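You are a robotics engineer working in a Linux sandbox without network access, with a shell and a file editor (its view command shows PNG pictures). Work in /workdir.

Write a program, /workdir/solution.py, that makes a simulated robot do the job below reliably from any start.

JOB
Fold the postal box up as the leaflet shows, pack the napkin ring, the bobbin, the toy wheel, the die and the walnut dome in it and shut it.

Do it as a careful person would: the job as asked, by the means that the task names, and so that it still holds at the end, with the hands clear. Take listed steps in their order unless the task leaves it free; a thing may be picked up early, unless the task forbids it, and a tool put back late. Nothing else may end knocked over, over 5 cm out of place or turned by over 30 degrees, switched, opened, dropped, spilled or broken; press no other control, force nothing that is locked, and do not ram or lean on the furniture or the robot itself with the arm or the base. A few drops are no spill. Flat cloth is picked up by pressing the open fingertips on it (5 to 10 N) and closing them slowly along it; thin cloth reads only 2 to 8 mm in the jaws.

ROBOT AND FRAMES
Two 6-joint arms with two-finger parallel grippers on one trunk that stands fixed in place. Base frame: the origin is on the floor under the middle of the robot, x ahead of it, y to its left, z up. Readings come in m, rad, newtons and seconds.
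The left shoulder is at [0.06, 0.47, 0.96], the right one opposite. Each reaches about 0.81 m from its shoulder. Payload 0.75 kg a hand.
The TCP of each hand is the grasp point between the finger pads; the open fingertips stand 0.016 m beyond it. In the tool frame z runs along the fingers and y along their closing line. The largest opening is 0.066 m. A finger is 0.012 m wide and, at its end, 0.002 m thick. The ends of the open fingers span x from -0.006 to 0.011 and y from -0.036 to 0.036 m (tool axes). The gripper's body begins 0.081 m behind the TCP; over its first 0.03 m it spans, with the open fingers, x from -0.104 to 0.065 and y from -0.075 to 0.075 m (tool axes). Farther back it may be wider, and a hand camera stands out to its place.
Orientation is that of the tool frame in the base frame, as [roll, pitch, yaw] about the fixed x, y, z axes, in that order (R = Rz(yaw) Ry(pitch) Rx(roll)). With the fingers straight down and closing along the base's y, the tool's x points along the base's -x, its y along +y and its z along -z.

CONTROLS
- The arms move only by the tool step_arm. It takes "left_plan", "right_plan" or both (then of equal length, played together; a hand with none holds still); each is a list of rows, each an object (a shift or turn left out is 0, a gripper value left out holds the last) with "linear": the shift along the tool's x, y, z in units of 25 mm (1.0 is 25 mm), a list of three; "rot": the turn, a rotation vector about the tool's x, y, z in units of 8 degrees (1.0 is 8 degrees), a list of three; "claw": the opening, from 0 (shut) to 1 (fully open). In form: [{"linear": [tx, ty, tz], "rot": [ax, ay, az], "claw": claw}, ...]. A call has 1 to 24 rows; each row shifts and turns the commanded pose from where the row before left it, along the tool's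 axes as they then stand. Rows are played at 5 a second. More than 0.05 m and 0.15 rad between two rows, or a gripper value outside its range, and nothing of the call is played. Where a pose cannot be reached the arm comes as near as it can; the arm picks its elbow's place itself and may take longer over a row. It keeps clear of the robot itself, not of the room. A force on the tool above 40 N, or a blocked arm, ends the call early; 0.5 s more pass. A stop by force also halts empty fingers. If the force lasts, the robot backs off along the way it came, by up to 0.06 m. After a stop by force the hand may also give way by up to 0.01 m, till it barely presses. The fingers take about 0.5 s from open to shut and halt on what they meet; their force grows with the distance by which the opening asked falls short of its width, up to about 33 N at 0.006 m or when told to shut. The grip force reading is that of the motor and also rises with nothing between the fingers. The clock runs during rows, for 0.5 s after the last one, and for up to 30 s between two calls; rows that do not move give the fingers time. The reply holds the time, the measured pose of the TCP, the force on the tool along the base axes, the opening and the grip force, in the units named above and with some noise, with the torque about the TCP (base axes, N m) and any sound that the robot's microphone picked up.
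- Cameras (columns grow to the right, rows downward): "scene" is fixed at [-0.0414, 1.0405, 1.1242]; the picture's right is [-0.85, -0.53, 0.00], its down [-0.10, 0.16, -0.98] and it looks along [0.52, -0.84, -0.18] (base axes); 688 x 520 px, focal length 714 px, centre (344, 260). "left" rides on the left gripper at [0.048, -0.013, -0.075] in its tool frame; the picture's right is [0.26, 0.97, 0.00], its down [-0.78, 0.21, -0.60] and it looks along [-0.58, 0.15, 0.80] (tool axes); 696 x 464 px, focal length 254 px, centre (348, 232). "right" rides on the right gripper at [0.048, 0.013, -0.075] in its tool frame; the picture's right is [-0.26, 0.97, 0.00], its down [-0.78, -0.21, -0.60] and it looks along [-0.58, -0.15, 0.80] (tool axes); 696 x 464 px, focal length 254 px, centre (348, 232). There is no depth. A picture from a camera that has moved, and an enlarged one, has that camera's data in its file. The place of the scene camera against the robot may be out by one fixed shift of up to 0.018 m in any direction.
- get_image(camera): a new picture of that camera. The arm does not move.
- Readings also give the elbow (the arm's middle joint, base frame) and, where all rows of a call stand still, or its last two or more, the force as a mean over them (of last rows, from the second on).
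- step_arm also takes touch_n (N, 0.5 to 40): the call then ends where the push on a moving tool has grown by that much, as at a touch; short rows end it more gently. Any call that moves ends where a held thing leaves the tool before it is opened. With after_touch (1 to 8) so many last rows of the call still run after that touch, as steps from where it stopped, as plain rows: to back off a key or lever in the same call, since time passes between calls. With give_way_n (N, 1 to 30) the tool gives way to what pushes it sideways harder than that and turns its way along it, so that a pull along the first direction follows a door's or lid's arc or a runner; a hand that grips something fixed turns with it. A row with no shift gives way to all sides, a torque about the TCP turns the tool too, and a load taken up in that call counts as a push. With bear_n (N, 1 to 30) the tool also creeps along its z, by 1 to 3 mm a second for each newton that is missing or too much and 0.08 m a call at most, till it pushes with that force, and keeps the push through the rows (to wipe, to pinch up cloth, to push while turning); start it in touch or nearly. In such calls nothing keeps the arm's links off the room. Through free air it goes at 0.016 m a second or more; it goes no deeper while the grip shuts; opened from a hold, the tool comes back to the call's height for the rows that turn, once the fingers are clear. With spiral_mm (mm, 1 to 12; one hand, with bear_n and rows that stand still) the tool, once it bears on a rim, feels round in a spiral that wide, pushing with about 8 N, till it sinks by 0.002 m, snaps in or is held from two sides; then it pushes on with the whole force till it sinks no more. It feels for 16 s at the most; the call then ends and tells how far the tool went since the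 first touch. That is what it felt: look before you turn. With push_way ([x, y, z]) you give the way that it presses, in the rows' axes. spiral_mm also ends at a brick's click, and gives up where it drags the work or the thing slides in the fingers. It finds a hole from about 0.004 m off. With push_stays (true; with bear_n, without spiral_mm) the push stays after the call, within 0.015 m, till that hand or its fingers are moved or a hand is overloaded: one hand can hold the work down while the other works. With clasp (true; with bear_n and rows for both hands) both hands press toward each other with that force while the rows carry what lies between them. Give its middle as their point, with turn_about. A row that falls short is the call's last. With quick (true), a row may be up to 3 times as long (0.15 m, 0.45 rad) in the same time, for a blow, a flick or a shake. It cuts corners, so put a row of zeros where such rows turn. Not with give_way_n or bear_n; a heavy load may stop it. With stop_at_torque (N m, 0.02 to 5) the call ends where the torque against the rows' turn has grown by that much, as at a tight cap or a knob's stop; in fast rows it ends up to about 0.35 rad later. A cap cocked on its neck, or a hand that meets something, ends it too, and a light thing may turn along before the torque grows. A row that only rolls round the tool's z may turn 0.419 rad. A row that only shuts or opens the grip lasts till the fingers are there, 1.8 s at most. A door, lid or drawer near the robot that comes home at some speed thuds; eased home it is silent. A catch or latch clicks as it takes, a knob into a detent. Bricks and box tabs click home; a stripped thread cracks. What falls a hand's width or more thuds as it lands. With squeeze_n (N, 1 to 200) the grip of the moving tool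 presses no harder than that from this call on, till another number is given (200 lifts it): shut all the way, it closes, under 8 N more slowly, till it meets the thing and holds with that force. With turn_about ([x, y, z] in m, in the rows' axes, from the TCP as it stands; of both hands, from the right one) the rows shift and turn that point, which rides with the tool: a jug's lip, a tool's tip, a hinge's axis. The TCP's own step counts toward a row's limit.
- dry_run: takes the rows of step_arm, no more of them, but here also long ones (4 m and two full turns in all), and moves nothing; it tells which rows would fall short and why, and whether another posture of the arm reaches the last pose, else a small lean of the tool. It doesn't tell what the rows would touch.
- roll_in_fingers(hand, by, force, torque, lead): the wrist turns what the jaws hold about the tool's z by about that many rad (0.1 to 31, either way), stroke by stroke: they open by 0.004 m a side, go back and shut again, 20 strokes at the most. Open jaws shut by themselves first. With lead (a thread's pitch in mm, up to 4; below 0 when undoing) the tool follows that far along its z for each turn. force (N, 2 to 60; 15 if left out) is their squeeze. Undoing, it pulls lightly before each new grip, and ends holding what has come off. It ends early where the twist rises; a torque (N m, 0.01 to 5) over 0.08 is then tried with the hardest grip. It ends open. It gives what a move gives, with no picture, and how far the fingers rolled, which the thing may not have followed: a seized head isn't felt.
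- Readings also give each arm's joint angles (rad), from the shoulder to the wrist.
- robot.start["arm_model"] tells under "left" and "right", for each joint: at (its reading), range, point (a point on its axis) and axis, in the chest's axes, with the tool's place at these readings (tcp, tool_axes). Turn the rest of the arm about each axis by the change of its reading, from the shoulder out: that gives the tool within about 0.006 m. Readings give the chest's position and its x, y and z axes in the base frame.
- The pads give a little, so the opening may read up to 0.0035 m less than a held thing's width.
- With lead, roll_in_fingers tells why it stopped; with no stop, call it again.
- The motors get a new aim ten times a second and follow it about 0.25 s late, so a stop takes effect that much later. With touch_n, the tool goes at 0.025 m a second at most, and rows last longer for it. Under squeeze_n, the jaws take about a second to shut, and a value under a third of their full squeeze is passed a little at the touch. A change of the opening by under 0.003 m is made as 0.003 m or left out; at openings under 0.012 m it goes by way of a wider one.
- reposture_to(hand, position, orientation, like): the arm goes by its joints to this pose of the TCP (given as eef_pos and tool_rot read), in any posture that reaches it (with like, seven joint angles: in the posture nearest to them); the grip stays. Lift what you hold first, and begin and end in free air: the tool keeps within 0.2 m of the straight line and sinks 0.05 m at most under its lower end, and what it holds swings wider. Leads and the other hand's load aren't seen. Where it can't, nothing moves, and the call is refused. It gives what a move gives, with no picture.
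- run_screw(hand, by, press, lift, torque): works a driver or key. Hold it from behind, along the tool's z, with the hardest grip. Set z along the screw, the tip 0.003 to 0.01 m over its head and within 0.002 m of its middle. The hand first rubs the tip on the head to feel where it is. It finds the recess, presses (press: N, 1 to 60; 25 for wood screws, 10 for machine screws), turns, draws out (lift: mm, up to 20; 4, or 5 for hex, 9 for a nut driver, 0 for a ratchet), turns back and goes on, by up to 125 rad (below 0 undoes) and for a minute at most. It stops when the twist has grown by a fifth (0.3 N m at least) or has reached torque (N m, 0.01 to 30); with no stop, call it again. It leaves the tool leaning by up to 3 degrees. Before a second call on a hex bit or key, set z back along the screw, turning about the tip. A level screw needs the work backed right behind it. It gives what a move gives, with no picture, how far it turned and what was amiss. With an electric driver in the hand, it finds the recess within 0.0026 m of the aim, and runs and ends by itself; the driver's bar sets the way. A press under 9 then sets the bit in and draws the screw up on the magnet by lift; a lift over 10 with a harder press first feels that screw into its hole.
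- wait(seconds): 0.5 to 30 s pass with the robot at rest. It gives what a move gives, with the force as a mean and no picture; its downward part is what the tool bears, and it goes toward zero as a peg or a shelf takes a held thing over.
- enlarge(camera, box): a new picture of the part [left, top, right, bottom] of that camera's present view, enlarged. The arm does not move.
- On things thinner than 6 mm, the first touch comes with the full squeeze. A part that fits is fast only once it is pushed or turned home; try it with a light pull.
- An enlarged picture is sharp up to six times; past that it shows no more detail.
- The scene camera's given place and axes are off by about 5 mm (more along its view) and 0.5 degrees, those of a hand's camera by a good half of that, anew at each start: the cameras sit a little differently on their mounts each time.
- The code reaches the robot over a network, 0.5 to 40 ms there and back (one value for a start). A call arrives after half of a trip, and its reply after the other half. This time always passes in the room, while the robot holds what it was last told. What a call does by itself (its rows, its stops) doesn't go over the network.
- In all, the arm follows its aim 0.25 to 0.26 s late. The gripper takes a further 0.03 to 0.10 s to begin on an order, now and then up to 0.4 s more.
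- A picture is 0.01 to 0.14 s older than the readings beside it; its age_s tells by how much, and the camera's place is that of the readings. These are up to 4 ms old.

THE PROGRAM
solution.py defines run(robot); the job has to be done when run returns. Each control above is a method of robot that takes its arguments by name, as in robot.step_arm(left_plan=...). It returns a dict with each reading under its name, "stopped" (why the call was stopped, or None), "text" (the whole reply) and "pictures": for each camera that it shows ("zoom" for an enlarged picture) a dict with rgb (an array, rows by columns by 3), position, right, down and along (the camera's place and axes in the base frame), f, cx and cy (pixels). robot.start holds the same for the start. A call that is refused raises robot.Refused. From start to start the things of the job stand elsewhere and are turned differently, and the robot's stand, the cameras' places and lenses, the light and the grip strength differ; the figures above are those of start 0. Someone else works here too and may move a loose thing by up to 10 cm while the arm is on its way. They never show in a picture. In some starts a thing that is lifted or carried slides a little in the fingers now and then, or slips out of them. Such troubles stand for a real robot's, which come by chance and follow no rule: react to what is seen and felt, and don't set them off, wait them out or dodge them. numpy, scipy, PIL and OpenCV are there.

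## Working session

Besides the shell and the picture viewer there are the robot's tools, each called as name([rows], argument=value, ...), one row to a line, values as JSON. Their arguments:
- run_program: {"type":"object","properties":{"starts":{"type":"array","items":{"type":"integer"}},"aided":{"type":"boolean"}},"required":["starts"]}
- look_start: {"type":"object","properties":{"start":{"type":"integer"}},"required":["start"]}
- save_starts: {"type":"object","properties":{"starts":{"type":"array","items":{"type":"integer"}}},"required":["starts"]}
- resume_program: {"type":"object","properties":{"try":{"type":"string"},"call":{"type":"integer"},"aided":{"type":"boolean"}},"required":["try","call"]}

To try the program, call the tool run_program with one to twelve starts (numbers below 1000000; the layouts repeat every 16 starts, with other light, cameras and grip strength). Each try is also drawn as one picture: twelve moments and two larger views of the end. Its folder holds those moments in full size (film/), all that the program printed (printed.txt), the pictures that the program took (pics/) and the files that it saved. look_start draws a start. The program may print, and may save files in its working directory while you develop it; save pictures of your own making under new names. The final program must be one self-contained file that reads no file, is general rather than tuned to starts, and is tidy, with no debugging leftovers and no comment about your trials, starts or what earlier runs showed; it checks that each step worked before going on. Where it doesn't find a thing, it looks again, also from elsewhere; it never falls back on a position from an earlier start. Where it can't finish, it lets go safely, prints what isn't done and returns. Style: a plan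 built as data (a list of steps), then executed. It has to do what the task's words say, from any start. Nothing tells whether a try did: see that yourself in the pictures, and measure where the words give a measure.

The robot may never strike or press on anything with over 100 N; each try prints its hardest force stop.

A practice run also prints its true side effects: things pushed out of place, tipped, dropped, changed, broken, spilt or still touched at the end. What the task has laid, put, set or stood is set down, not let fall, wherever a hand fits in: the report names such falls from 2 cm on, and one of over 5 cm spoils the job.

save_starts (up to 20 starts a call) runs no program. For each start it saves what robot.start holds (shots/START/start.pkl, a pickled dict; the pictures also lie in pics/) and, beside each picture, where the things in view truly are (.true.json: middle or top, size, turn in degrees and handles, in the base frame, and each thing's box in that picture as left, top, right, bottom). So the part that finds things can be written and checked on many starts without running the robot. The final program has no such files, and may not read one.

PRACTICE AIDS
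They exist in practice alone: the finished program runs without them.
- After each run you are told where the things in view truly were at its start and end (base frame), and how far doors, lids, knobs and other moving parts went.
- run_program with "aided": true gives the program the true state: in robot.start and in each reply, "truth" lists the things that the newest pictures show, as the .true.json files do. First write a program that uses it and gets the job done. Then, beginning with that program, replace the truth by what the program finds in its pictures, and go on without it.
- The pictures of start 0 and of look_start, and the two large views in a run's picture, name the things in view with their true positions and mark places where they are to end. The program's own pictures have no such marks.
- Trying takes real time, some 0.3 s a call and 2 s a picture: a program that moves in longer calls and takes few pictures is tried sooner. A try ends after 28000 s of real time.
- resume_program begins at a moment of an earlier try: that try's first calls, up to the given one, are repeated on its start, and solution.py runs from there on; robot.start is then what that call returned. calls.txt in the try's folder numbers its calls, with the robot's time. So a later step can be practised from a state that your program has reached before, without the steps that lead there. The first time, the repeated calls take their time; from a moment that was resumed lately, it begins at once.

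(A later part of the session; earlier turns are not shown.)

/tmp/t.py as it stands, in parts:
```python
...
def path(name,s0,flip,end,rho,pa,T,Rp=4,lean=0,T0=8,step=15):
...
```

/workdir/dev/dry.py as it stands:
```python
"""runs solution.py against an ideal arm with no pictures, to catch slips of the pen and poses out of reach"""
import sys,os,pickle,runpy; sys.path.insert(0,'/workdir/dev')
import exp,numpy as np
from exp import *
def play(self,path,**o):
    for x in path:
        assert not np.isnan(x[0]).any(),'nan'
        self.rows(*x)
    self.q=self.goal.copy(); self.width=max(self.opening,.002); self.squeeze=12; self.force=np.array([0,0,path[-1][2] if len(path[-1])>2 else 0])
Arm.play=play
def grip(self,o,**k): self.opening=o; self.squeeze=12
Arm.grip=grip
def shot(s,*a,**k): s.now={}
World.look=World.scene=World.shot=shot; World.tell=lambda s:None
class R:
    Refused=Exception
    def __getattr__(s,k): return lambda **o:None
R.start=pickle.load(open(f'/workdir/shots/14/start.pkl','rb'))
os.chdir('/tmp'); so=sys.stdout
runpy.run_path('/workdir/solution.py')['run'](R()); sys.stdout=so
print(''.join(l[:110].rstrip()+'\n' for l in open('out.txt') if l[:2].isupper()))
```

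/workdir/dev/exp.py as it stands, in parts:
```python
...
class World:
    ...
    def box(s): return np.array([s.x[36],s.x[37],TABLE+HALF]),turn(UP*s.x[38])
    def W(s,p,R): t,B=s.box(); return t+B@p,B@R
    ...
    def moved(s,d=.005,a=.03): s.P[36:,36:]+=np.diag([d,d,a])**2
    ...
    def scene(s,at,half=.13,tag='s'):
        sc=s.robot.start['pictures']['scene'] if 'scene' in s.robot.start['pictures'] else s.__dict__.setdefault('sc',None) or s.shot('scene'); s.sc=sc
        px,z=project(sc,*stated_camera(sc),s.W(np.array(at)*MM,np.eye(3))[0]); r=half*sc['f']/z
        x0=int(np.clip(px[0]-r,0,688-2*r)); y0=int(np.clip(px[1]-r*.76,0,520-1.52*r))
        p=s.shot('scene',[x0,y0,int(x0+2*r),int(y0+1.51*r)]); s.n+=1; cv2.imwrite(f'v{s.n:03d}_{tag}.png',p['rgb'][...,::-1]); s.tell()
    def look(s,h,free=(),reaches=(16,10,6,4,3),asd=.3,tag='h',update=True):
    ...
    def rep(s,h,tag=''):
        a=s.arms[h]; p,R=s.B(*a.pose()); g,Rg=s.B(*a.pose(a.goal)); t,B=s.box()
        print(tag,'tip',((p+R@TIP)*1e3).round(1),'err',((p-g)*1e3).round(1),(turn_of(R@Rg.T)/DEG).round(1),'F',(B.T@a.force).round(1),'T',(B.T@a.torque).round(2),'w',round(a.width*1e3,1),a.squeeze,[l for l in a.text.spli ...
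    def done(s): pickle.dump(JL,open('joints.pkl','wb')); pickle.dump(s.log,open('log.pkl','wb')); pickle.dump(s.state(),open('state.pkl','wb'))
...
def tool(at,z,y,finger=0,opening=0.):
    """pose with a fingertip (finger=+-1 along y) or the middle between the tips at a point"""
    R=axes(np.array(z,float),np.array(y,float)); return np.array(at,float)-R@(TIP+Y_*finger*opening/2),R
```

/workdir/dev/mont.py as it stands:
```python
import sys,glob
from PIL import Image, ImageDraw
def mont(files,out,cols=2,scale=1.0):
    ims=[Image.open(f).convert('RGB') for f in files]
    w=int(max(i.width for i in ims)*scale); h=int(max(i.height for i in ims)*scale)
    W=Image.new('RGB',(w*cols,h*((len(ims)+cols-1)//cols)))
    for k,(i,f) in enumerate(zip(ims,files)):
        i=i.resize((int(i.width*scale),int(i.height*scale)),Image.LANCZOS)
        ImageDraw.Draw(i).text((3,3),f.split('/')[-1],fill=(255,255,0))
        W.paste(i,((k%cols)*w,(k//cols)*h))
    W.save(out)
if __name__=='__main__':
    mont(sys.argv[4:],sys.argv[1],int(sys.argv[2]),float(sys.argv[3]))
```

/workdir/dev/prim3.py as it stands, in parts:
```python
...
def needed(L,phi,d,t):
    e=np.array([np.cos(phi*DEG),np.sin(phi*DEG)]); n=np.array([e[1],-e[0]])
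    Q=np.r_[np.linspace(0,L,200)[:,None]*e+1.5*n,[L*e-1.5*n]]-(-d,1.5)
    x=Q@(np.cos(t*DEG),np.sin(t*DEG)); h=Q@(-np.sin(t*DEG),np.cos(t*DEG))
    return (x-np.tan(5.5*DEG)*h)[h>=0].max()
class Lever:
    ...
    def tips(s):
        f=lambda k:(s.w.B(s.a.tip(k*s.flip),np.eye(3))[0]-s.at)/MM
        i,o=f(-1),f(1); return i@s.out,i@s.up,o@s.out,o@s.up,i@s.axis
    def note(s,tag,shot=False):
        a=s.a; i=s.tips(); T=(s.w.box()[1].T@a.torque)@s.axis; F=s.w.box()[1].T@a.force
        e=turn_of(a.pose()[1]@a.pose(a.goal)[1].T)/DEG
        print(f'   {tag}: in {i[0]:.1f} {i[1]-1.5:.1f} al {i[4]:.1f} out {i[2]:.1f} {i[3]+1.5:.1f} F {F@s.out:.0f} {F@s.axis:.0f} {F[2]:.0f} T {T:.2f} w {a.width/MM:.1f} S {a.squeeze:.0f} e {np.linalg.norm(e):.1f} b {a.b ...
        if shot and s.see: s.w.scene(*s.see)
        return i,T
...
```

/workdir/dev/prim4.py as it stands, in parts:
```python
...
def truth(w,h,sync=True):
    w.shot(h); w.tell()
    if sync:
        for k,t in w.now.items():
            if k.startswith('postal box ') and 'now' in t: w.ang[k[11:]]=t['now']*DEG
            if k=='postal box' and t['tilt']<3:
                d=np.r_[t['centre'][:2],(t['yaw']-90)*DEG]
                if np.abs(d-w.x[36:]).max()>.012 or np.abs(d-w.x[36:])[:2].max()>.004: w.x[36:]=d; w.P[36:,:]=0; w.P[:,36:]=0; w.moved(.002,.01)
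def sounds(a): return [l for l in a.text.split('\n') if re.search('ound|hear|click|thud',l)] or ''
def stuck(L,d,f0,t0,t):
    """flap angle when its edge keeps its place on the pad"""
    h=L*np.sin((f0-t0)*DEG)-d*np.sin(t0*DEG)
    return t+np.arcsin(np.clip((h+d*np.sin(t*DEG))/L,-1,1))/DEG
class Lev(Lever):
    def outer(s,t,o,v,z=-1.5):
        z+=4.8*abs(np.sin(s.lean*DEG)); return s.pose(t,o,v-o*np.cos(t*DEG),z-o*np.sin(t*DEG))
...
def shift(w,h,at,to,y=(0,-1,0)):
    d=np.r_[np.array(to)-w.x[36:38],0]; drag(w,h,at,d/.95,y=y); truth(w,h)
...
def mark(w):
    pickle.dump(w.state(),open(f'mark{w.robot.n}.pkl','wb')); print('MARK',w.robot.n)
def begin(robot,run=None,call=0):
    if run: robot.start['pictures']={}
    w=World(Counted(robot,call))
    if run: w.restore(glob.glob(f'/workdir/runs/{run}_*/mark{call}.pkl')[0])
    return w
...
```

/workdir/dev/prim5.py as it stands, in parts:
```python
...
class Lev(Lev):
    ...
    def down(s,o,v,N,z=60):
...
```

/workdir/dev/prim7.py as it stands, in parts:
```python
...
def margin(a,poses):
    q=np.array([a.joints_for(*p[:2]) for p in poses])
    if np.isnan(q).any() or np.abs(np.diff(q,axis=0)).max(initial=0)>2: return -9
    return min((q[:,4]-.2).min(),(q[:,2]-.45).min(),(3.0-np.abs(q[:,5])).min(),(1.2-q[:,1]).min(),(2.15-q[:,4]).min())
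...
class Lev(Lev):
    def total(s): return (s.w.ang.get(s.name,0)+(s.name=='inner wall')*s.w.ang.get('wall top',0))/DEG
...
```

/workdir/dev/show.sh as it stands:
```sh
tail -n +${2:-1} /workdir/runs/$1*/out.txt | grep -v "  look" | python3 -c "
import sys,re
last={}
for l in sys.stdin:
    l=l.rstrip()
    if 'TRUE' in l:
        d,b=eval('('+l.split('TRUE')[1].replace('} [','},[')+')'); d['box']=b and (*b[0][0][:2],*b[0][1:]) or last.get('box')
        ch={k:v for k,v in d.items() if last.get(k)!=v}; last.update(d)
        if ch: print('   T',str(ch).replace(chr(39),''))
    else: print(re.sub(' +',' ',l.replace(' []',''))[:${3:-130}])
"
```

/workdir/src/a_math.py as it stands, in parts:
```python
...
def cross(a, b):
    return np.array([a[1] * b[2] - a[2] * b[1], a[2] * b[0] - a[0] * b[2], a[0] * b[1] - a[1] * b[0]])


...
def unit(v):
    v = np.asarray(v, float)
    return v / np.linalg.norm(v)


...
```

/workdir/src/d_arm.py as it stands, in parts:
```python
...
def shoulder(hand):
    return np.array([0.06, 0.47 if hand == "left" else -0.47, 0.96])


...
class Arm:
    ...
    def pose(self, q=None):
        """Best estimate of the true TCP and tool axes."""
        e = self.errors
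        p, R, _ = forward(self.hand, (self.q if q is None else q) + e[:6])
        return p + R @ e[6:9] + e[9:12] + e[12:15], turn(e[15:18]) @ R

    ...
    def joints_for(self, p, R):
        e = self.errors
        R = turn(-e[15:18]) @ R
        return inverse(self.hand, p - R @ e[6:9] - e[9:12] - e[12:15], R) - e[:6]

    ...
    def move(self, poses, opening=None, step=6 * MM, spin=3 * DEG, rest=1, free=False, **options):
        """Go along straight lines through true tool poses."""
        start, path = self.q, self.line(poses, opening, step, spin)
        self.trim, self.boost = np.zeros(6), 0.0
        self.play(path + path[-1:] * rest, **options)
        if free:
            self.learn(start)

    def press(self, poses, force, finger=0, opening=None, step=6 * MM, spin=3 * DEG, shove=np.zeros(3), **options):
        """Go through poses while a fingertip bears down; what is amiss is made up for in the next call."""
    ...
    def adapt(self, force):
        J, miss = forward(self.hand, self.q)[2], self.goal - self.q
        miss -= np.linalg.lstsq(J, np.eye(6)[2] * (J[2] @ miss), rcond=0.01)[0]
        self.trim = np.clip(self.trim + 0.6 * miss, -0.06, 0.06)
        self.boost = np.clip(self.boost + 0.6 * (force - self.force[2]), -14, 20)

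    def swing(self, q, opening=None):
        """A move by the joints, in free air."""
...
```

```bash
cd /workdir; bash dev/show.sh 059 3 120
```

```text
   T {front wall: 1, left front ear: 80, right front ear: 78, left side: 75, right side: 79, left back ear: 79, right back ear: 80, box: (0.503, -0.36, -170.0, 0)}
 press: in -20.5 -1.1 al -3.1 out 45.4 -1.7 F -4 -8 27 T -0.56 w 66.0 S 0 e 0.8 b 1
 sq: in -19.5 -1.3 al -2.4 out 43.7 -1.7 F -4 -10 29 T -1.02 w 63.3 S 12 e 0.8 b 1
 1 exp 63.1 5 phi 3+4: in -19.4 -1.3 al -2.2 out 43.4 3.2 F 5 -6 30 T -1.04 w 62.8 S 12 e 0.5 b 0
 9 exp 62.1 16 phi 8+9: in -19.6 -1.3 al -1.9 out 42.1 10.6 F 4 -8 30 T -0.95 w 62.3 S 10 e 0.4 b 0
 18 exp 60.9 28 phi 14+16: in -20.2 -0.7 al 1.4 out 38.3 20.4 F 3 -7 26 T -0.79 w 61.2 S 7 e 0.5 b 2
 27 exp 59.3 41 phi 14+28: in -20.1 -0.4 al 1.5 out 32.7 29.1 F 4 -7 30 T -0.63 w 59.1 S 5 e 0.6 b 0
 36 exp 57.9 53 phi 14+38: in -19.8 -0.3 al 2.5 out 26.6 35.5 F 4 -6 27 T -0.37 w 56.8 S 3 e 1.0 b 1
 44 exp 54.4 64 phi 13+48: in -17.4 -0.2 al 2.6 out 21.4 39.6 F 9 -3 23 T 0.12 w 53.6 S 4 e 1.6 b 4
   T {inner wall: -1, wall top: 20, left side: 74, box: (0.501, -0.36, -170.0, 0)}
MARK 411
ROLL inner wall 19 135
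 press: in -19.5 -1.0 al -0.3 out 45.3 -1.4 F 0 0 19 T -0.70 w 64.9 S 1 e 0.4 b 1
 8 47 o 48.1 phi 4+28: in -12.7 -0.5 al -0.5 out 37.4 10.7 F 6 6 18 T -0.22 w 50.8 S 8 e 1.2 b 6
 19 68 o 41.4 phi 7+35: in -11.1 -0.7 al -1.3 out 31.7 17.2 F 10 6 23 T -0.24 w 45.3 S 9 e 0.8 b 8
 29 87 o 34.7 phi 12+40: in -13.6 -0.2 al -3.0 out 22.7 23.5 F 13 5 34 T -0.27 w 41.9 S 14 e 1.0 b 3
 40 105 o 27.8 phi 17+46: in -18.1 0.3 al -2.6 out 13.7 29.7 F 12 -5 31 T -0.16 w 41.4 S 15 e 1.5 b -0
 40 120 o 16.7 phi 18+46: in -23.4 0.1 al -0.2 out 8.1 29.6 F 13 -8 30 T -0.10 w 41.2 S 14 e 0.5 b -3
 40 135 o 10.8 phi 19+45: in -27.2 0.0 al 1.1 out 4.2 29.7 F 13 -11 33 T 0.03 w 41.2 S 14 e 0.4 b -7
   T {inner wall: 5, wall top: 22, box: (0.509, -0.392, -170.0, 0)}
MARK 435
ROLL inner wall 27 168
 press: in -22.8 -0.8 al -0.4 out 42.7 -0.8 F -1 -2 19 T -0.64 w 65.5 S 1 e 0.1 b 2
 8 52 o 48.6 phi 15+44: in -22.2 -0.6 al -0.2 out 26.5 9.4 F -1 2 26 T -0.82 w 49.2 S 2 e 0.4 b 2
 19 72 o 42.6 phi 18+59: in -22.3 -0.4 al -0.3 out 19.1 16.4 F -1 3 30 T -0.76 w 43.7 S 0 e 0.3 b -1
 29 89 o 36.6 phi 18+76: in -22.4 -0.2 al -0.3 out 10.5 20.9 F -0 -2 28 T -0.50 w 37.5 S 0 e 0.6 b -2
 40 105 o 30.5 phi 15+96: in -22.3 0.1 al -0.2 out -0.0 21.6 F -0 -9 26 T -0.29 w 29.0 S 0 e 0.3 b -2
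 40 136 o 12.7 phi 12+128: in -19.3 0.2 al -0.2 out -10.3 10.7 F 2 -7 25 T 0.16 w 11.7 S 1 e 0.4 b -2
 34 168 o 3.0 phi -5+142: in -15.9 2.1 al 0.3 out -11.0 8.5 F 3 -5 26 T 0.45 w 6.0 S 14 e 0.5 b -2
   T {inner wall: 3, wall top: 76, right front ear: 79, right side: 78, box: (0.51, -0.395, -170.0, 0)}
MARK 459
```

```bash
cd /workdir; cat >> dev/prim8.py <<'EOF'
class Lev(Lev):
    def __init__(s,*a,**k):
        super().__init__(*a,**k)
        if s.name=='front wall': s.L=45; s.extra=5*(s.total()<10)
    def fold(s,end,N=28,S=13,d=27,T=44,talk=True):
        a,L=s.a,s.L; f0=s.total(); v=L*np.cos(f0*DEG)+4+2*np.sin(f0*DEG)+s.extra; o=min(66,v+d); print('FOLD',s.name,round(f0),end)
        t=t0=s.down(o,v,N); d=-s.tips()[0]; inward=-s.w.box()[1]@s.out; say=s.phi if talk else s.note
        phi=lambda t:stuck(L,d,f0,t0,t); gap=lambda t:needed(L,phi(t),d,t); f=f0; v=-d
        if f0-t0<38:
            S-=(f0-t0)*.15; a.grip((gap(t0)-10)*MM,squeeze_n=S)
            for k in range(3):
                if a.squeeze>S*.6: break
                a.grip(a.opening)
            v=s.note('sq')[0][0]; way=[t0]
            while way[-1]<T and (phi(way[-1])-way[-1]<38 or len(way)<3): way.append(min(T,way[-1]+min(1+.25*(way[-1]-t0),3)))
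            for ts in np.array_split(way[1:],max(1,len(way)//3)):
                off=a.width/MM-gap(t); c=min(a.opening,(gap(ts[-1])+off-6)*MM); c=a.opening if a.opening-c<1e-4 else min(c,a.opening-3.1*MM)
                a.play([(a.joints_for(*s.pose(x,gap(x)+off,v)),c,N,-s.flip,inward*np.interp(x-t0,(0,3,8,28),(0,6,6,4))) for x in ts],squeeze_n=max(4,S-.27*max(0,ts.mean()))); t=ts[-1]; a.adapt(N)
                say(f'{t:.0f} exp {gap(t)+off:.1f} {phi(t):.0f}'); f=phi(t)
                if a.width/MM-gap(t)-off<-4: print('GAVE'); break
        if f-t>33:
            fs=np.arange(f,end); f=fs[np.abs(np.array([needed(L,x,d,t) for x in fs])-a.width/MM).argmin()]; a.opening=a.width
            n=int(max((T-t)/3.5,(end-f)/7))+1; f1=min(end,max(f,T+65)); k=np.arange(1,n+1)/n
            ts=np.minimum(T,t+(T-t)*k*max(1,(end-f)/max(f1-f,1))); way=list(zip(ts,f+(end-f)*k))
            def at(t,f,pre=1.5): o=needed(L,f,d,t); return (*s.pose(t,o-pre/2,v),(o-pre)*MM)
            for part in np.array_split(way,(n+3)//4):
                a.press([at(*x) for x in part],N-4,-s.flip,squeeze_n=10,spin=5*DEG); t,f=part[-1]; say(f'{t:.0f} {f:.0f} o {a.opening*1e3:.1f}')
                if a.width-a.opening>5*MM: print('JAM'); break
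            a.opening=a.width; a.press([at(t,x,0) for x in np.linspace(f,max(t+35,.585*(f-14)+10),5)[1:]],N*.55,-s.flip)
        s.off(t)
EOF
cat > solution.py <<'EOF'
import sys; sys.path.insert(0,'/workdir/dev')
from prim8 import *
def run(robot):
    w=begin(robot,'059',459); a=w.arms['right']; h='right'
    try:
        Lev(w,'front wall',0,1,0).fold(110); mark(w); w.scene((100,0,20))
        Lev(w,'front wall',0,1,0).fold(110,T=35); mark(w); w.scene((100,0,20))
    except Failed as e: print('FAILED',e)
    finally: w.done()
EOF
python3 dev/dry.py
```

```text
FOLD front wall 0 110
GAVE
MARK 459
FOLD front wall 0 110
GAVE
MARK 459
```

resume_program(try="059_start14", call=459, aided=true)

```text
start 14: the program ran to its end; ended at 589 s after 53 calls; force stops 0; side effects: none; picture: runs/060_start14/film.png
truly, at the start (base frame, m): postal box middle [0.531, -0.196, 0.741], turned -175.0 degrees; napkin ring middle [0.456, 0.033, 0.754], turned -90.0 degrees; postal box inside top [0.531, -0.197, 0.743], turned -175.0 degrees; bobbin middle [0.549, 0.169, 0.756], turned -86.0 degrees; toy wheel middle [0.604, 0.059, 0.75], turned -82.0 degrees; die middle [0.572, 0.23, 0.755], turned -72.0 degrees; walnut dome middle [0.642, 0.137, 0.754], turned -84.0 degrees; postal box right side middle [0.428, -0.205, 0.741], turned to 0.0 degrees (shut 90.0, open 0.0); postal box right front ear middle [0.418, -0.095, 0.741], turned to -0.0 degrees (shut 90.0, open 0.0); postal box right back ear middle [0.438, -0.312, 0.741], turned to 0.0 degrees (shut 90.0, open 0.0); postal box front wall middle [0.521, -0.088, 0.741], turned to -0.0 degrees (shut 90.0, open 0.0); postal box wall top middle [0.519, -0.063, 0.741], turned to 0.0 degrees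 (shut 90.0, open 0.0); postal box inner wall middle [0.517, -0.039, 0.741], turned to 0.0 degrees (shut 90.0, open 0.0); postal box back wall middle [0.54, -0.304, 0.741], turned to -0.0 degrees (shut 90.0, open 0.0); brass corner pin middle [0.347, 0.433, 0.788], turned -90.0 degrees; brass corner pin middle [0.299, 0.433, 0.788], turned -90.0 degrees
truly, at the end (base frame, m): postal box middle [0.512, -0.399, 0.742], turned -170.0 degrees; napkin ring middle [0.456, 0.033, 0.754], turned -90.0 degrees; postal box inside top [0.512, -0.401, 0.743], turned -170.0 degrees; bobbin middle [0.549, 0.169, 0.756], turned -86.0 degrees; toy wheel middle [0.604, 0.059, 0.75], turned -82.0 degrees; die middle [0.572, 0.23, 0.755], turned -72.0 degrees; walnut dome middle [0.642, 0.137, 0.754], turned -84.0 degrees; postal box inner wall middle [0.494, -0.297, 0.8], turned to 1.1 degrees (shut 90.0, open 0.0); postal box wall top middle [0.493, -0.288, 0.778], turned to 61.8 degrees (shut 90.0, open 0.0); postal box front wall middle [0.495, -0.3, 0.758], turned to 49.9 degrees (shut 90.0, open 0.0); postal box right front ear middle [0.435, -0.323, 0.77], turned to 80.5 degrees (shut 90.0, open 0.0); postal box left front ear middle [0.56, -0.301, 0.771], turned to 80.0 degrees (shut 90.0, open 0.0); postal box right side middle [0.425, -0.414, 0.762], turned to 71.3 degrees (shut 90.0, open 0.0); postal box left side middle [0.6, -0.384, 0.762], turned to 70.0 degrees (shut 90.0, open 0.0); postal box right back ear middle [0.462, -0.497, 0.769], turned to 79.4 degrees (shut 90.0, open 0.0); postal box left back ear middle [0.592, -0.474, 0.77], turned to 79.0 degrees (shut 90.0, open 0.0)
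truly, parts that move: postal box right side turns from 90 (shut) to 0 (open) degrees: 0 at the start, 0 to 78.6 on the way, 71.3 at the end; postal box right front ear turns from 90 (shut) to 0 (open) degrees: -0 at the start, -0 to 148.7 on the way, 80.5 at the end; postal box right back ear turns from 90 (shut) to 0 (open) degrees: 0 at the start, 0 to 79.6 on the way, 79.4 at the end; postal box front wall turns from 90 (shut) to 0 (open) degrees: -0 at the start, -0.4 to 102.1 on the way, 49.9 at the end; postal box wall top turns from 90 (shut) to 0 (open) degrees: 0 at the start, 0 to 142.5 on the way, 61.8 at the end; postal box inner wall turns from 90 (shut) to 0 (open) degrees: 0 at the start, -4.9 to 19.1 on the way, 1.1 at the end; postal box back wall turns from 90 (shut) to 0 (open) degrees: -0 at the start, -0 to -0 on the way, -0 at the end; postal box left front ear turns from 90 (shut) to 0 (open) degrees: 79.9 at the start, 79.7 to 142.4 on the way, 80 at the end
```

```bash
cd /workdir; bash dev/show.sh 060 1 120; ls runs/060*/
```

```text
FOLD front wall 0 110
   T {inner wall: 3, wall top: 76, right front ear: 79, left front ear: 80, right side: 78, left side: 74, right back ear: 80, left back ear: 79, box: (0.51, -0.395, -170.0, 0)}
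 press: in -12.6 -0.7 al -0.0 out 52.8 -0.4 F -2 -3 25 T -0.01 w 65.5 S 0 e 0.3 b 7
 sq: in -6.9 -0.7 al -0.1 out 45.2 -0.4 F -2 -5 26 T -0.04 w 52.2 S 11 e 0.5 b 7
 1 exp 52.0 5 phi 4+3+90: in -7.0 -0.9 al -0.2 out 45.2 2.7 F 6 3 26 T -0.78 w 52.2 S 11 e 0.7 b 9
 9 exp 51.7 14 phi 14+3+90: in -6.7 -0.9 al -0.2 out 44.2 9.7 F 7 4 33 T -0.87 w 51.5 S 9 e 0.4 b 6
 18 exp 50.5 26 phi 24+3+90: in -6.9 -0.3 al -0.4 out 41.6 17.8 F 5 2 27 T -0.62 w 50.8 S 7 e 0.3 b 7
 27 exp 49.5 37 phi 35+3+90: in -6.8 0.1 al -0.4 out 37.9 25.2 F 5 -2 29 T -0.60 w 49.9 S 4 e 0.3 b 6
 36 exp 48.3 48 phi 30+2+107: in -5.9 0.3 al -0.1 out 29.8 28.4 F 4 -3 23 T -0.07 w 43.7 S 2 e 0.6 b 9
GAVE
   T {inner wall: 2, front wall: 19, right back ear: 79, box: (0.511, -0.396, -170.0, 0)}
MARK 484
FOLD front wall 19 110
 press: in -17.9 -0.5 al -1.9 out 45.7 -0.4 F -2 -4 28 T -0.03 w 63.7 S 0 e 0.3 b -2
 sq: in -15.7 -0.7 al -1.4 out 39.6 -0.4 F -1 -4 30 T -0.83 w 55.4 S 8 e 0.4 b -2
 1 exp 54.9 25 phi 26+2+76: in -15.7 -0.7 al -1.3 out 39.0 3.3 F 7 -2 25 T -0.65 w 54.7 S 8 e 0.6 b 0
 9 exp 53.3 35 phi 40+2+76: in -15.9 -0.5 al -1.2 out 35.5 10.2 F 6 -3 30 T -0.67 w 52.0 S 9 e 0.4 b -1
 18 exp 49.7 48 phi 54+2+76: in -14.1 -0.2 al 0.9 out 29.8 16.5 F 5 -2 20 T -0.31 w 46.0 S 7 e 0.8 b 4
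 27 exp 43.1 61 phi 66+2+75: in -13.0 -0.0 al 1.6 out 24.9 21.8 F 5 -6 28 T -0.33 w 42.3 S 2 e 0.9 b 4
 35 exp 39.2 73 phi 85+2+65: in -10.7 0.3 al 1.4 out 16.5 22.2 F 8 -7 27 T -0.14 w 33.1 S 0 e 0.5 b 4
GAVE
 35 110 o 22.4 phi 102+1+60: in -10.8 0.5 al 1.2 out 7.5 16.5 F 5 -2 23 T -0.15 w 22.5 S 3 e 0.5 b 4
   T {inner wall: 1, wall top: 62, front wall: 50, right front ear: 80, right side: 71, left side: 70, box: (0.512, -0.399, -170.0, 0)}
MARK 511
calls.txt
film
film.png
joints.pkl
log.pkl
mark484.pkl
mark511.pkl
out.txt
pics
printed.txt
solution.py
state.pkl
v001_h.png
v002_s.png
v003_h.png
v004_s.png
```

```bash
cd /workdir; python3 dev/mont.py /tmp/m.png 2 0.8 runs/060*/v002_s.png runs/060*/v004_s.png
```

```text
(no output)
```

View /tmp/m.png

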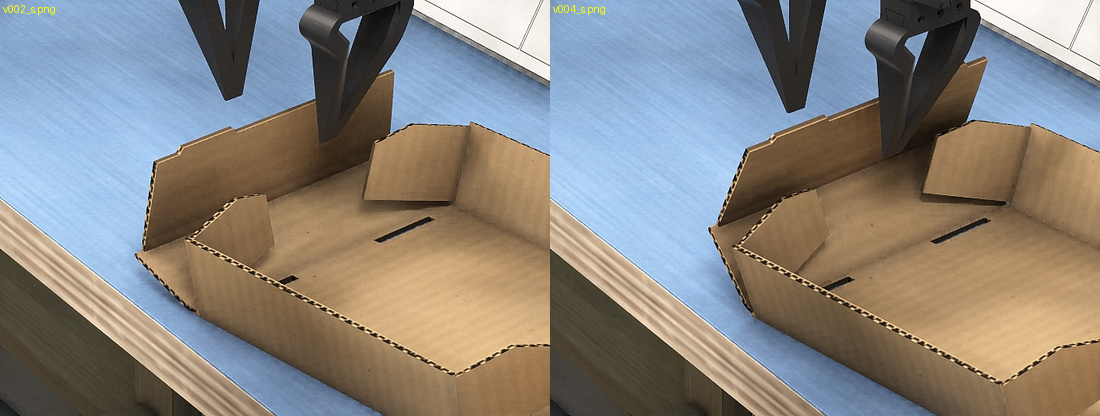

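```bash
cd /workdir; cat >> dev/prim8.py <<'EOF'
def carry(w,h,frm,to,lean=20):
    a=w.arms[h]; r=unit((np.array(frm)-shoulder(h))*[1,1,0]); z=-UP*np.cos(lean*DEG)+r*np.sin(lean*DEG); y=cross(UP,r)
    p,R=tool(frm,z,y); q,_=tool(to,z,y); a.swing(a.joints_for(p+UP*.08,R),.066); a.move([(p+UP*.03,R)],free=True); a.move([(p,R)],free=True); a.grip(0,squeeze_n=15); print('ITEM',a.width,a.squeeze)
    a.move([(p+UP*.05,R),(q+UP*.05,R)],step=20*MM); a.move([(q,R)]); a.grip(.066,squeeze_n=200); a.move([(q+UP*.12,R)],step=20*MM)
def pin(w,h,at,back,lean,N,z=1.5):
    a=w.arms[h]; back=unit(np.r_[back,0]); zz=-UP*np.cos(lean*DEG)-back*np.sin(lean*DEG)
    p,R=w.W(*tool(np.r_[at,z+4.8*np.sin(lean*DEG)]*MM,zz,cross(zz,-back)))
    a.swing(a.joints_for(p+UP*.07,R),.004); a.move([(p+UP*.01,R)],free=True,step=12*MM); a.move([(p,R)],rest=0); a.press([(p,R)],N*.6)
    for k in range(3):
        a.press([(p,R)],N)
        if abs(a.force[2]-N)<3: break
    w.rep(h,'pin')
def unpin(w,h):
    a=w.arms[h]; p,R=a.pose(a.goal); a.move([(p+UP*.02,R),(p-R[:,2]*.1+UP*.04,R)],step=15*MM)
def front_path():
    lift=[(-35,66,r*np.cos(f*DEG),r*np.sin(f*DEG)) for f,r in zip(np.linspace(3,86,10),np.linspace(35,28,10))]
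    return [(-35,66,56,50),(-35,66,52,4)],lift,[(-35,45,1.5,28),(-35,30,1.5,27),(-30,26,1.5,24),(-25,24,1.5,22)],[(-17,21,1.5,19),(-10,17,1.5,16),(-4,13,1.5,14),(0,9,1.5,13)]
def front(w,h,holder):
    a=w.arms[h]; P=front_path()
    def poses(l,part): return [(*l.outer(t,o,v,z),o*MM) for t,o,v,z in part]
    opts=[Lev(w,'front wall',0,f,l,h) for f in (1,-1) for l in range(-35,36,5)]
    l=max(opts,key=lambda l:min(.25,margin(a,poses(l,sum(P,[]))))-abs(l.lean)*.002); print('FRONT',l.flip,l.lean,margin(a,poses(l,sum(P,[]))))
    A,B,C,D=[poses(l,x) for x in P]
    a.swing(a.joints_for(*A[0][:2]),.066); w.look(h,reaches=(32,24,16,10,6,4,3)); truth(w,h)
    pin(w,holder,(-15,0),(-1,0),22,24); w.look(h); A,B,C,D=[poses(l,x) for x in P]; mark(w)
    def tell(tag): l.phi(tag); w.tell()
    a.move(A[1:],free=True); tell('down')
    for k in (0,4,7): a.move(B[k:k+4-(k>0)],rest=0); tell('lift')
    w.scene((70,0,20),.1)
    for x in C: a.move([x],squeeze_n=200); tell('shut')
    w.scene((70,0,20),.1); unpin(w,holder)
    for x in D: a.move([x]); tell('down'); print(sounds(a))
    a.grip(0); tell('squeeze'); print(sounds(a)); w.scene((70,0,20),.1)
    a.grip(.025); p,R=a.pose(); a.move([(p+UP*.09,R)],step=12*MM); truth(w,h); w.scene((70,0,20),.1)
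EOF
cat > solution.py <<'EOF'
import sys; sys.path.insert(0,'/workdir/dev')
from prim8 import *
def run(robot):
    w=begin(robot,'060',484); a=w.arms['left']; h='left'
    try:
        carry(w,h,(.456,.033,.749),(.46,.25,.750))
        p,R=w.W(*tool((0,0,.0015),-UP,(0,-1,0))); r=w.arms['right']
        shift(w,'right',(0,0),(.475,-.11)); r.swing(r.joints_for(p+UP*.15+Y_*.05,R))
        for at,z,y in (((.17,0,.13),(-.4,-.3,-1),(0,-1,0)),((.12,0.03,.10),(-.6,-.5,-1),(1,-1,0)),((.12,0.0,.10),(-.5,-.5,-1),(1,0,0))):
            a.swing(a.joints_for(*w.W(*tool(at,z,y)))); w.look(h,reaches=(32,32,24,16,10,6,4,3))
        mark(w); front(w,'left','right'); mark(w)
    except Failed as e: print('FAILED',e)
    finally: w.done()
EOF
python3 dev/dry.py
```

```text
ITEM 0.066 12
MARK 484
FRONT -1 35 0.09739728033575346
MARK 484
MARK 484
```

resume_program(try="060_start14", call=484, aided=true)

```text
start 14: the program ran to its end; ended at 650 s after 72 calls; force stops 0; side effects: post box front is still touched; post box inner is still touched; picture: runs/061_start14/film.png
truly, at the start (base frame, m): postal box middle [0.531, -0.196, 0.741], turned -175.0 degrees; napkin ring middle [0.456, 0.033, 0.754], turned -90.0 degrees; postal box inside top [0.531, -0.197, 0.743], turned -175.0 degrees; bobbin middle [0.549, 0.169, 0.756], turned -86.0 degrees; toy wheel middle [0.604, 0.059, 0.75], turned -82.0 degrees; die middle [0.572, 0.23, 0.755], turned -72.0 degrees; walnut dome middle [0.642, 0.137, 0.754], turned -84.0 degrees; postal box right side middle [0.428, -0.205, 0.741], turned to 0.0 degrees (shut 90.0, open 0.0); postal box right front ear middle [0.418, -0.095, 0.741], turned to -0.0 degrees (shut 90.0, open 0.0); postal box right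 back ear middle [0.438, -0.312, 0.741], turned to 0.0 degrees (shut 90.0, open 0.0); postal box front wall middle [0.521, -0.088, 0.741], turned to -0.0 degrees (shut 90.0, open 0.0); postal box wall top middle [0.519, -0.063, 0.741], turned to 0.0 degrees (shut 90.0, open 0.0); postal box inner wall middle [0.517, -0.039, 0.741], turned to 0.0 degrees (shut 90.0, open 0.0); postal box back wall middle [0.54, -0.304, 0.741], turned to -0.0 degrees (shut 90.0, open 0.0); brass corner pin middle [0.347, 0.433, 0.788], turned -90.0 degrees; brass corner pin middle [0.299, 0.433, 0.788], turned -90.0 degrees
truly, at the end (base frame, m): postal box middle [0.472, -0.108, 0.802], turned -167.0 degrees; postal box inside top [0.473, -0.11, 0.803], turned -167.0 degrees; bobbin middle [0.549, 0.169, 0.756], turned -86.0 degrees; die middle [0.572, 0.23, 0.755], turned -72.0 degrees; postal box inner wall middle [0.457, -0.041, 0.867], turned to 19.7 degrees (shut 90.0, open 0.0); postal box wall top middle [0.452, -0.017, 0.867], turned to 89.7 degrees (shut 90.0, open 0.0); postal box front wall middle [0.453, -0.02, 0.845], turned to 58.0 degrees (shut 90.0, open 0.0); postal box right front ear middle [0.402, -0.045, 0.846], turned to 86.3 degrees (shut 90.0, open 0.0); postal box left front ear middle [0.511, -0.024, 0.846], turned to 92.5 degrees (shut 90.0, open 0.0); postal box left back ear middle [0.55, -0.184, 0.801], turned to 78.6 degrees (shut 90.0, open 0.0); postal box right back ear middle [0.435, -0.209, 0.8], turned to 79.2 degrees (shut 90.0, open 0.0); postal box right side middle [0.393, -0.131, 0.822], turned to 87.9 degrees (shut 90.0, open 0.0); postal box left side middle [0.554, -0.095, 0.823], turned to 86.4 degrees (shut 90.0, open 0.0); postal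 box back wall middle [0.495, -0.21, 0.775], turned to 3.6 degrees (shut 90.0, open 0.0); postal box lid middle [0.517, -0.309, 0.758], turned to 3.3 degrees (shut 90.0, open 0.0); postal box left lid wing middle [0.609, -0.292, 0.758], turned to 0.3 degrees (shut 90.0, open 0.0)
truly, parts that move: postal box right side turns from 90 (shut) to 0 (open) degrees: 0 at the start, 0 to 91.7 on the way, 87.9 at the end; postal box right front ear turns from 90 (shut) to 0 (open) degrees: -0 at the start, -0 to 109.9 on the way, 86.3 at the end; postal box right back ear turns from 90 (shut) to 0 (open) degrees: 0 at the start, 0 to 79.5 on the way, 79.2 at the end; postal box front wall turns from 90 (shut) to 0 (open) degrees: -0 at the start, -0.1 to 78.9 on the way, 58 at the end; postal box wall top turns from 90 (shut) to 0 (open) degrees: 0 at the start, 0 to 106.9 on the way, 89.7 at the end; postal box inner wall turns from 90 (shut) to 0 (open) degrees: 0 at the start, 0 to 24.1 on the way, 19.7 at the end; postal box back wall turns from 90 (shut) to 0 (open) degrees: -0 at the start, -0 to 3.6 on the way, 3.6 at the end; postal box left front ear turns from 90 (shut) to 0 (open) degrees: 79.9 at the start, 78.7 to 117.7 on the way, 92.5 at the end
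```

```bash
cd /workdir; bash dev/show.sh 061 1 120; ls runs/061*/ | tr '\n' ' '
```

```text
ITEM 0.0 5.4
   T {right side: 78, left side: 74, right back ear: 79, left back ear: 79, right front ear: 79, left front ear: 80, front wall: 19, inner wall: 3, box: (0.511, -0.397, -170.0, 0)}
dragged tip [61.4 -4.4 0.3] err [-14.1 -1.2 -1.1] [ 0.2 0.8 -0.8] F [-7.2 5.4 17.2] T [-0.06 -0.05 -0.01] w 3.9 0.0
dragged tip [146.2 -8. 0.5] err [-5.2 -1. -1. ] [ 0.1 0.2 -0.1] F [-8.2 4.2 16.9] T [-0.1 0.02 0. ] w 3.9 0.2
dragged tip [225.8 -11.6 0.4] err [-1.3 -0.6 -1.1] [-0.3 0.5 0.2] F [-9.5 5.1 16.2] T [-0.01 -0.01 0. ] w 3.9 0.0
dragged tip [302.8 -14.1 0.6] err [-0.2 0.6 -0.8] [-0.3 0.3 0.3] F [-9.4 6.5 15. ] T [-0.01 -0.02 -0.01] w 3.9 0.0
hand moved [-0.03778846 0.30105975 0.000261 ]
   T {right front ear: 78, left front ear: 79, front wall: 17, wall top: 75, box: (0.482, -0.119, -168.0, 0)}
MARK 511
FRONT 1 -35 -0.11125541603483002
pin tip [-14.7 0.3 1.7] err [ 0.4 0.3 -1.5] [-0.2 0.2 0.3] F [ 1.3 -0.4 23.4] T [-0.01 -0.13 0. ] w 4.1 0.9
MARK 521
 down phi 17+3+75: in -3.3 43.5 al -0.2 out 50.4 8.2 F 4 -2 2 T 0.04 w 66.0 S 0 e 0.5 b 0
 lift phi 37+3+75: in -21.9 51.6 al 3.1 out 32.8 17.5 F 5 -1 -2 T -0.02 w 66.0 S 1 e 1.0 b 0
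   T {front wall: 37}
 lift phi 54+3+75: in -31.9 58.9 al 4.5 out 22.7 24.8 F 9 -1 2 T -0.00 w 66.0 S 1 e 1.1 b 0
   T {front wall: 54, right front ear: 79}
 lift phi 79+3+67: in -44.5 61.0 al 5.3 out 10.4 27.5 F 13 -1 3 T 0.18 w 66.0 S 0 e 1.5 b 0
   T {wall top: 67, front wall: 79, right front ear: 93, left front ear: 96, right side: 76}
   T {right front ear: 94}
 shut phi 62+6+87: in -27.3 48.9 al 7.6 out 13.7 25.1 F 4 1 0 T 0.39 w 49.0 S 19 e 2.1 b 0
   T {inner wall: 6, wall top: 87, front wall: 62, right front ear: 87, left front ear: 92, right side: 80, left side: 77, box: (0.484, -0.122, -168.0, 0)}
 shut phi 57+7+91: in -24.2 47.7 al 7.9 out 15.5 24.0 F 3 1 0 T 0.48 w 47.8 S 27 e 1.5 b 0
   T {inner wall: 7, wall top: 91, front wall: 57, right front ear: 85, left front ear: 90, right side: 82, left side: 79}
 shut phi 59+8+93: in -26.1 44.0 al 7.2 out 15.2 23.8 F 8 1 4 T -0.07 w 47.4 S 25 e 0.8 b 0
   T {inner wall: 8, wall top: 93, front wall: 59, right front ear: 90, left front ear: 95, right side: 83, left side: 80}
 shut phi 62+8+94: in -28.9 41.6 al 6.8 out 14.0 24.5 F 5 1 2 T -0.19 w 47.4 S 26 e 0.6 b 0
   T {wall top: 94, front wall: 62, right front ear: 94, left front ear: 100, right side: 84, left side: 82}
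 down phi 66+8+97: in -32.2 36.4 al 2.9 out 12.7 25.3 F 5 -0 4 T -0.29 w 47.1 S 25 e 0.7 b 0
   T {wall top: 97, front wall: 66, right front ear: 101, left front ear: 108, right side: 87, left side: 86, box: (0.481, -0.122, -168.0, 0)}

 down phi 69+16+94: in -33.1 31.5 al 1.2 out 12.7 25.4 F 5 -1 6 T -0.36 w 46.7 S 30 e 1.5 b 0
   T {inner wall: 16, wall top: 94, front wall: 69, right front ear: 106, left front ear: 113, right side: 90, left side: 90, box: (0.48, -0.122, -167.0, 0)}

 down phi 73+24+88: in -32.6 27.6 al 0.4 out 13.8 26.0 F 7 -3 6 T -0.54 w 46.7 S 29 e 1.7 b 0
   T {inner wall: 24, wall top: 88, front wall: 73, right front ear: 110, left front ear: 118, right side: 92, left side: 92, box: (0.479, -0.119, -167.0, 0)}

 down phi 73+24+88: in -30.1 26.1 al -0.2 out 16.5 25.8 F 4 -0 6 T -0.63 w 46.7 S 30 e 4.2 b 0
   T {box: (0.478, -0.117, -167.0, 0)}

 squeeze phi 73+24+88: in -30.1 26.1 al -0.2 out 16.5 25.8 F 3 -1 6 T -0.65 w 46.7 S 30 e 4.2 b 0
   T {right front ear: 109}

   T {right front ear: 108}
   T {inner wall: 20, wall top: 90, front wall: 58, right front ear: 86, left front ear: 92, right side: 88, left side: 86, box: (0.472, -0.108, -167.0, 15)}
   T {back wall: 4}
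MARK 556
calls.txt film film.png joints.pkl log.pkl mark511.pkl mark521.pkl mark556.pkl out.txt pics printed.txt solution.py state.pkl v001_h.png v002_h.png v003_h.png v004_h.png v005_h.png v006_h.png v007_h.png v008_s.png v009_s.png v010_s.png v011_s.png 
```

```bash
cd /workdir; python3 dev/mont.py /tmp/m.png 2 0.75 runs/061*/v008_s.png runs/061*/v009_s.png runs/061*/v010_s.png runs/061*/v011_s.png
```

```text
(no output)
```

View /tmp/m.png

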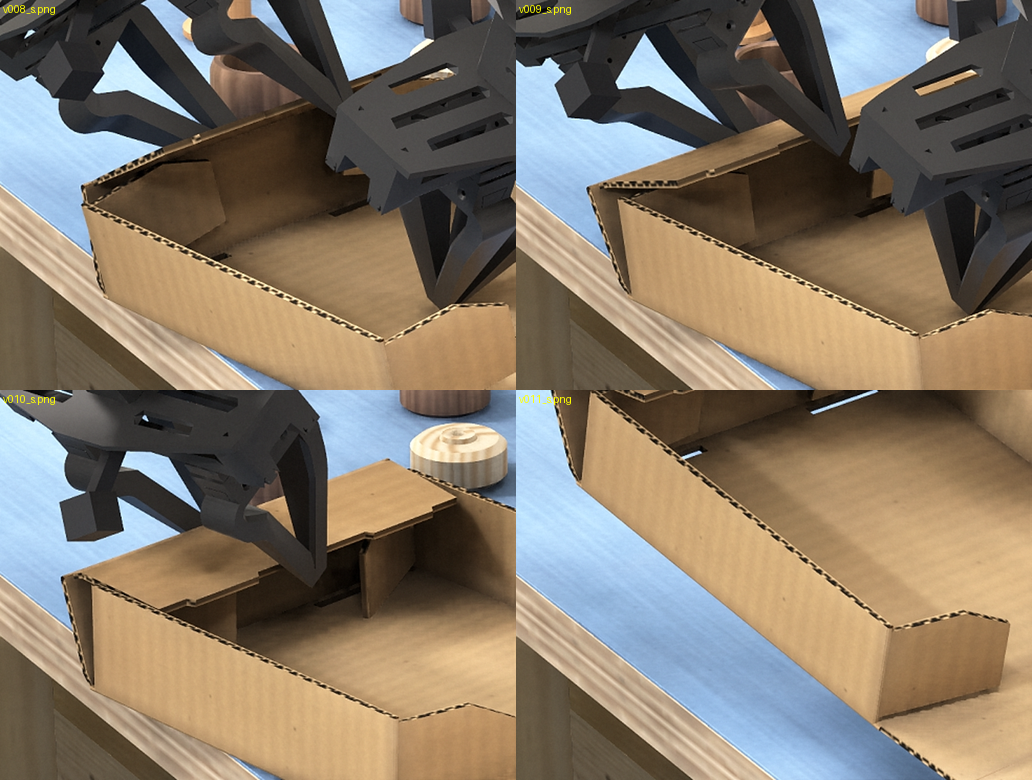

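```bash
cd /workdir; cat >> dev/prim8.py <<'EOF'
class Lev(Lev):
    def ladder(s,end,rest,n=4,**k):
        for _ in range(n):
            if s.total()>=rest: return
            try: s.fold(end,**k)
            except Failed as e:
                print('FAILED',str(e)[:100]); a=s.a; p,R=a.pose(); a.move([(p+UP*.02,R)]); a.move([(p+UP*.06,R)],opening=.066); s.w.moved(); truth(s.w,s.h)
            mark(s.w)
def reverse(w,l):
    a=l.a; a.swing(a.joints_for(*l.pose(20,30,-35,60)),.03); a.move([l.pose(30,32,-35,8)],free=True); a.press([l.pose(35,32,-35)],15,-l.flip)
    for o in (42,48,54,60,66):
        a.press([(*l.pose(35,x,-35),x*MM) for x in np.linspace(32,o,5)],18,-l.flip); l.phi('pushed')
        a.press([(*l.pose(35,x,-35),x*MM) for x in np.linspace(o,32,5)],18,-l.flip); l.phi('rest')
    a.move([l.pose(20,32,-35,15),l.pose(0,32,-35,70)],step=12*MM); truth(w,l.h)
EOF
cat > solution.py <<'EOF'
import sys; sys.path.insert(0,'/workdir/dev')
from prim8 import *
def run(robot):
    w=begin(robot,'026',20); h='right'
    try:
        l=Lev(w,'right side',0,1,0); l.ladder(160,70); reverse(w,l); l.ladder(160,90,n=1)
    except Failed as e: print('FAILED',e)
    finally: w.done()
EOF
python3 dev/dry.py | tail -3
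```

```text
GAVE
MARK 20
```

resume_program(try="026_start14", call=20, aided=true)

```text
start 14: the program ran to its end; ended at 172 s after 126 calls; force stops 0; side effects: none; picture: runs/062_start14/film.png
truly, at the start (base frame, m): postal box middle [0.531, -0.196, 0.741], turned -175.0 degrees; napkin ring middle [0.456, 0.033, 0.754], turned -90.0 degrees; postal box inside top [0.531, -0.197, 0.743], turned -175.0 degrees; bobbin middle [0.549, 0.169, 0.756], turned -86.0 degrees; toy wheel middle [0.604, 0.059, 0.75], turned -82.0 degrees; die middle [0.572, 0.23, 0.755], turned -72.0 degrees; walnut dome middle [0.642, 0.137, 0.754], turned -84.0 degrees; postal box right side middle [0.428, -0.205, 0.741], turned to 0.0 degrees (shut 90.0, open 0.0); postal box right front ear middle [0.418, -0.095, 0.741], turned to -0.0 degrees (shut 90.0, open 0.0); postal box right back ear middle [0.438, -0.312, 0.741], turned to 0.0 degrees (shut 90.0, open 0.0); postal box front wall middle [0.521, -0.088, 0.741], turned to -0.0 degrees (shut 90.0, open 0.0); postal box wall top middle [0.519, -0.063, 0.741], turned to 0.0 degrees (shut 90.0, open 0.0); postal box inner wall middle [0.517, -0.039, 0.741], turned to 0.0 degrees (shut 90.0, open 0.0); postal box back wall middle [0.54, -0.304, 0.741], turned to -0.0 degrees (shut 90.0, open 0.0); brass corner pin middle [0.347, 0.433, 0.788], turned -90.0 degrees; brass corner pin middle [0.299, 0.433, 0.788], turned -90.0 degrees
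truly, at the end (base frame, m): postal box middle [0.577, -0.329, 0.742], turned -173.0 degrees; napkin ring middle [0.456, 0.033, 0.754], turned -90.0 degrees; postal box inside top [0.577, -0.33, 0.743], turned -173.0 degrees; bobbin middle [0.549, 0.169, 0.756], turned -86.0 degrees; toy wheel middle [0.604, 0.059, 0.75], turned -82.0 degrees; die middle [0.572, 0.23, 0.755], turned -72.0 degrees; walnut dome middle [0.642, 0.137, 0.754], turned -84.0 degrees; postal box right side middle [0.488, -0.339, 0.762], turned to 69.7 degrees (shut 90.0, open 0.0); postal box right back ear middle [0.501, -0.446, 0.761], turned to -1.2 degrees (shut 90.0, open 0.0); postal box right front ear middle [0.476, -0.23, 0.762], turned to 0.7 degrees (shut 90.0, open 0.0); postal box back wall middle [0.589, -0.436, 0.742], turned to -0.1 degrees (shut 90.0, open 0.0); postal box front wall middle [0.564, -0.221, 0.742], turned to -0.0 degrees (shut 90.0, open 0.0); postal box wall top middle [0.561, -0.197, 0.741], turned to 0.0 degrees (shut 90.0, open 0.0); postal box inner wall middle [0.558, -0.172, 0.742], turned to 0.1 degrees (shut 90.0, open 0.0); postal box left side middle [0.679, -0.317, 0.742], turned to 0.3 degrees (shut 90.0, open 0.0); postal box left back ear middle [0.692, -0.424, 0.742], turned to 0.1 degrees (shut 90.0, open 0.0)
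truly, parts that move: postal box right side turns from 90 (shut) to 0 (open) degrees: 0 at the start, 0 to 135.3 on the way, 69.7 at the end; postal box right front ear turns from 90 (shut) to 0 (open) degrees: -0 at the start, -1.7 to 0.7 on the way, 0.7 at the end; postal box right back ear turns from 90 (shut) to 0 (open) degrees: 0 at the start, -1.7 to 0.4 on the way, -1.2 at the end; postal box front wall turns from 90 (shut) to 0 (open) degrees: -0 at the start, -0 to 0.5 on the way, -0 at the end; postal box wall top turns from 90 (shut) to 0 (open) degrees: 0 at the start, -0.1 to 0.1 on the way, 0 at the end; postal box inner wall turns from 90 (shut) to 0 (open) degrees: 0 at the start, 0 to 0.1 on the way, 0.1 at the end; postal box back wall turns from 90 (shut) to 0 (open) degrees: -0 at the start, -2.2 to 5.5 on the way, -0.1 at the end; postal box left side turns from 90 (shut) to 0 (open) degrees: 0 at the start, 0 to 0.4 on the way, 0.3 at the end
```

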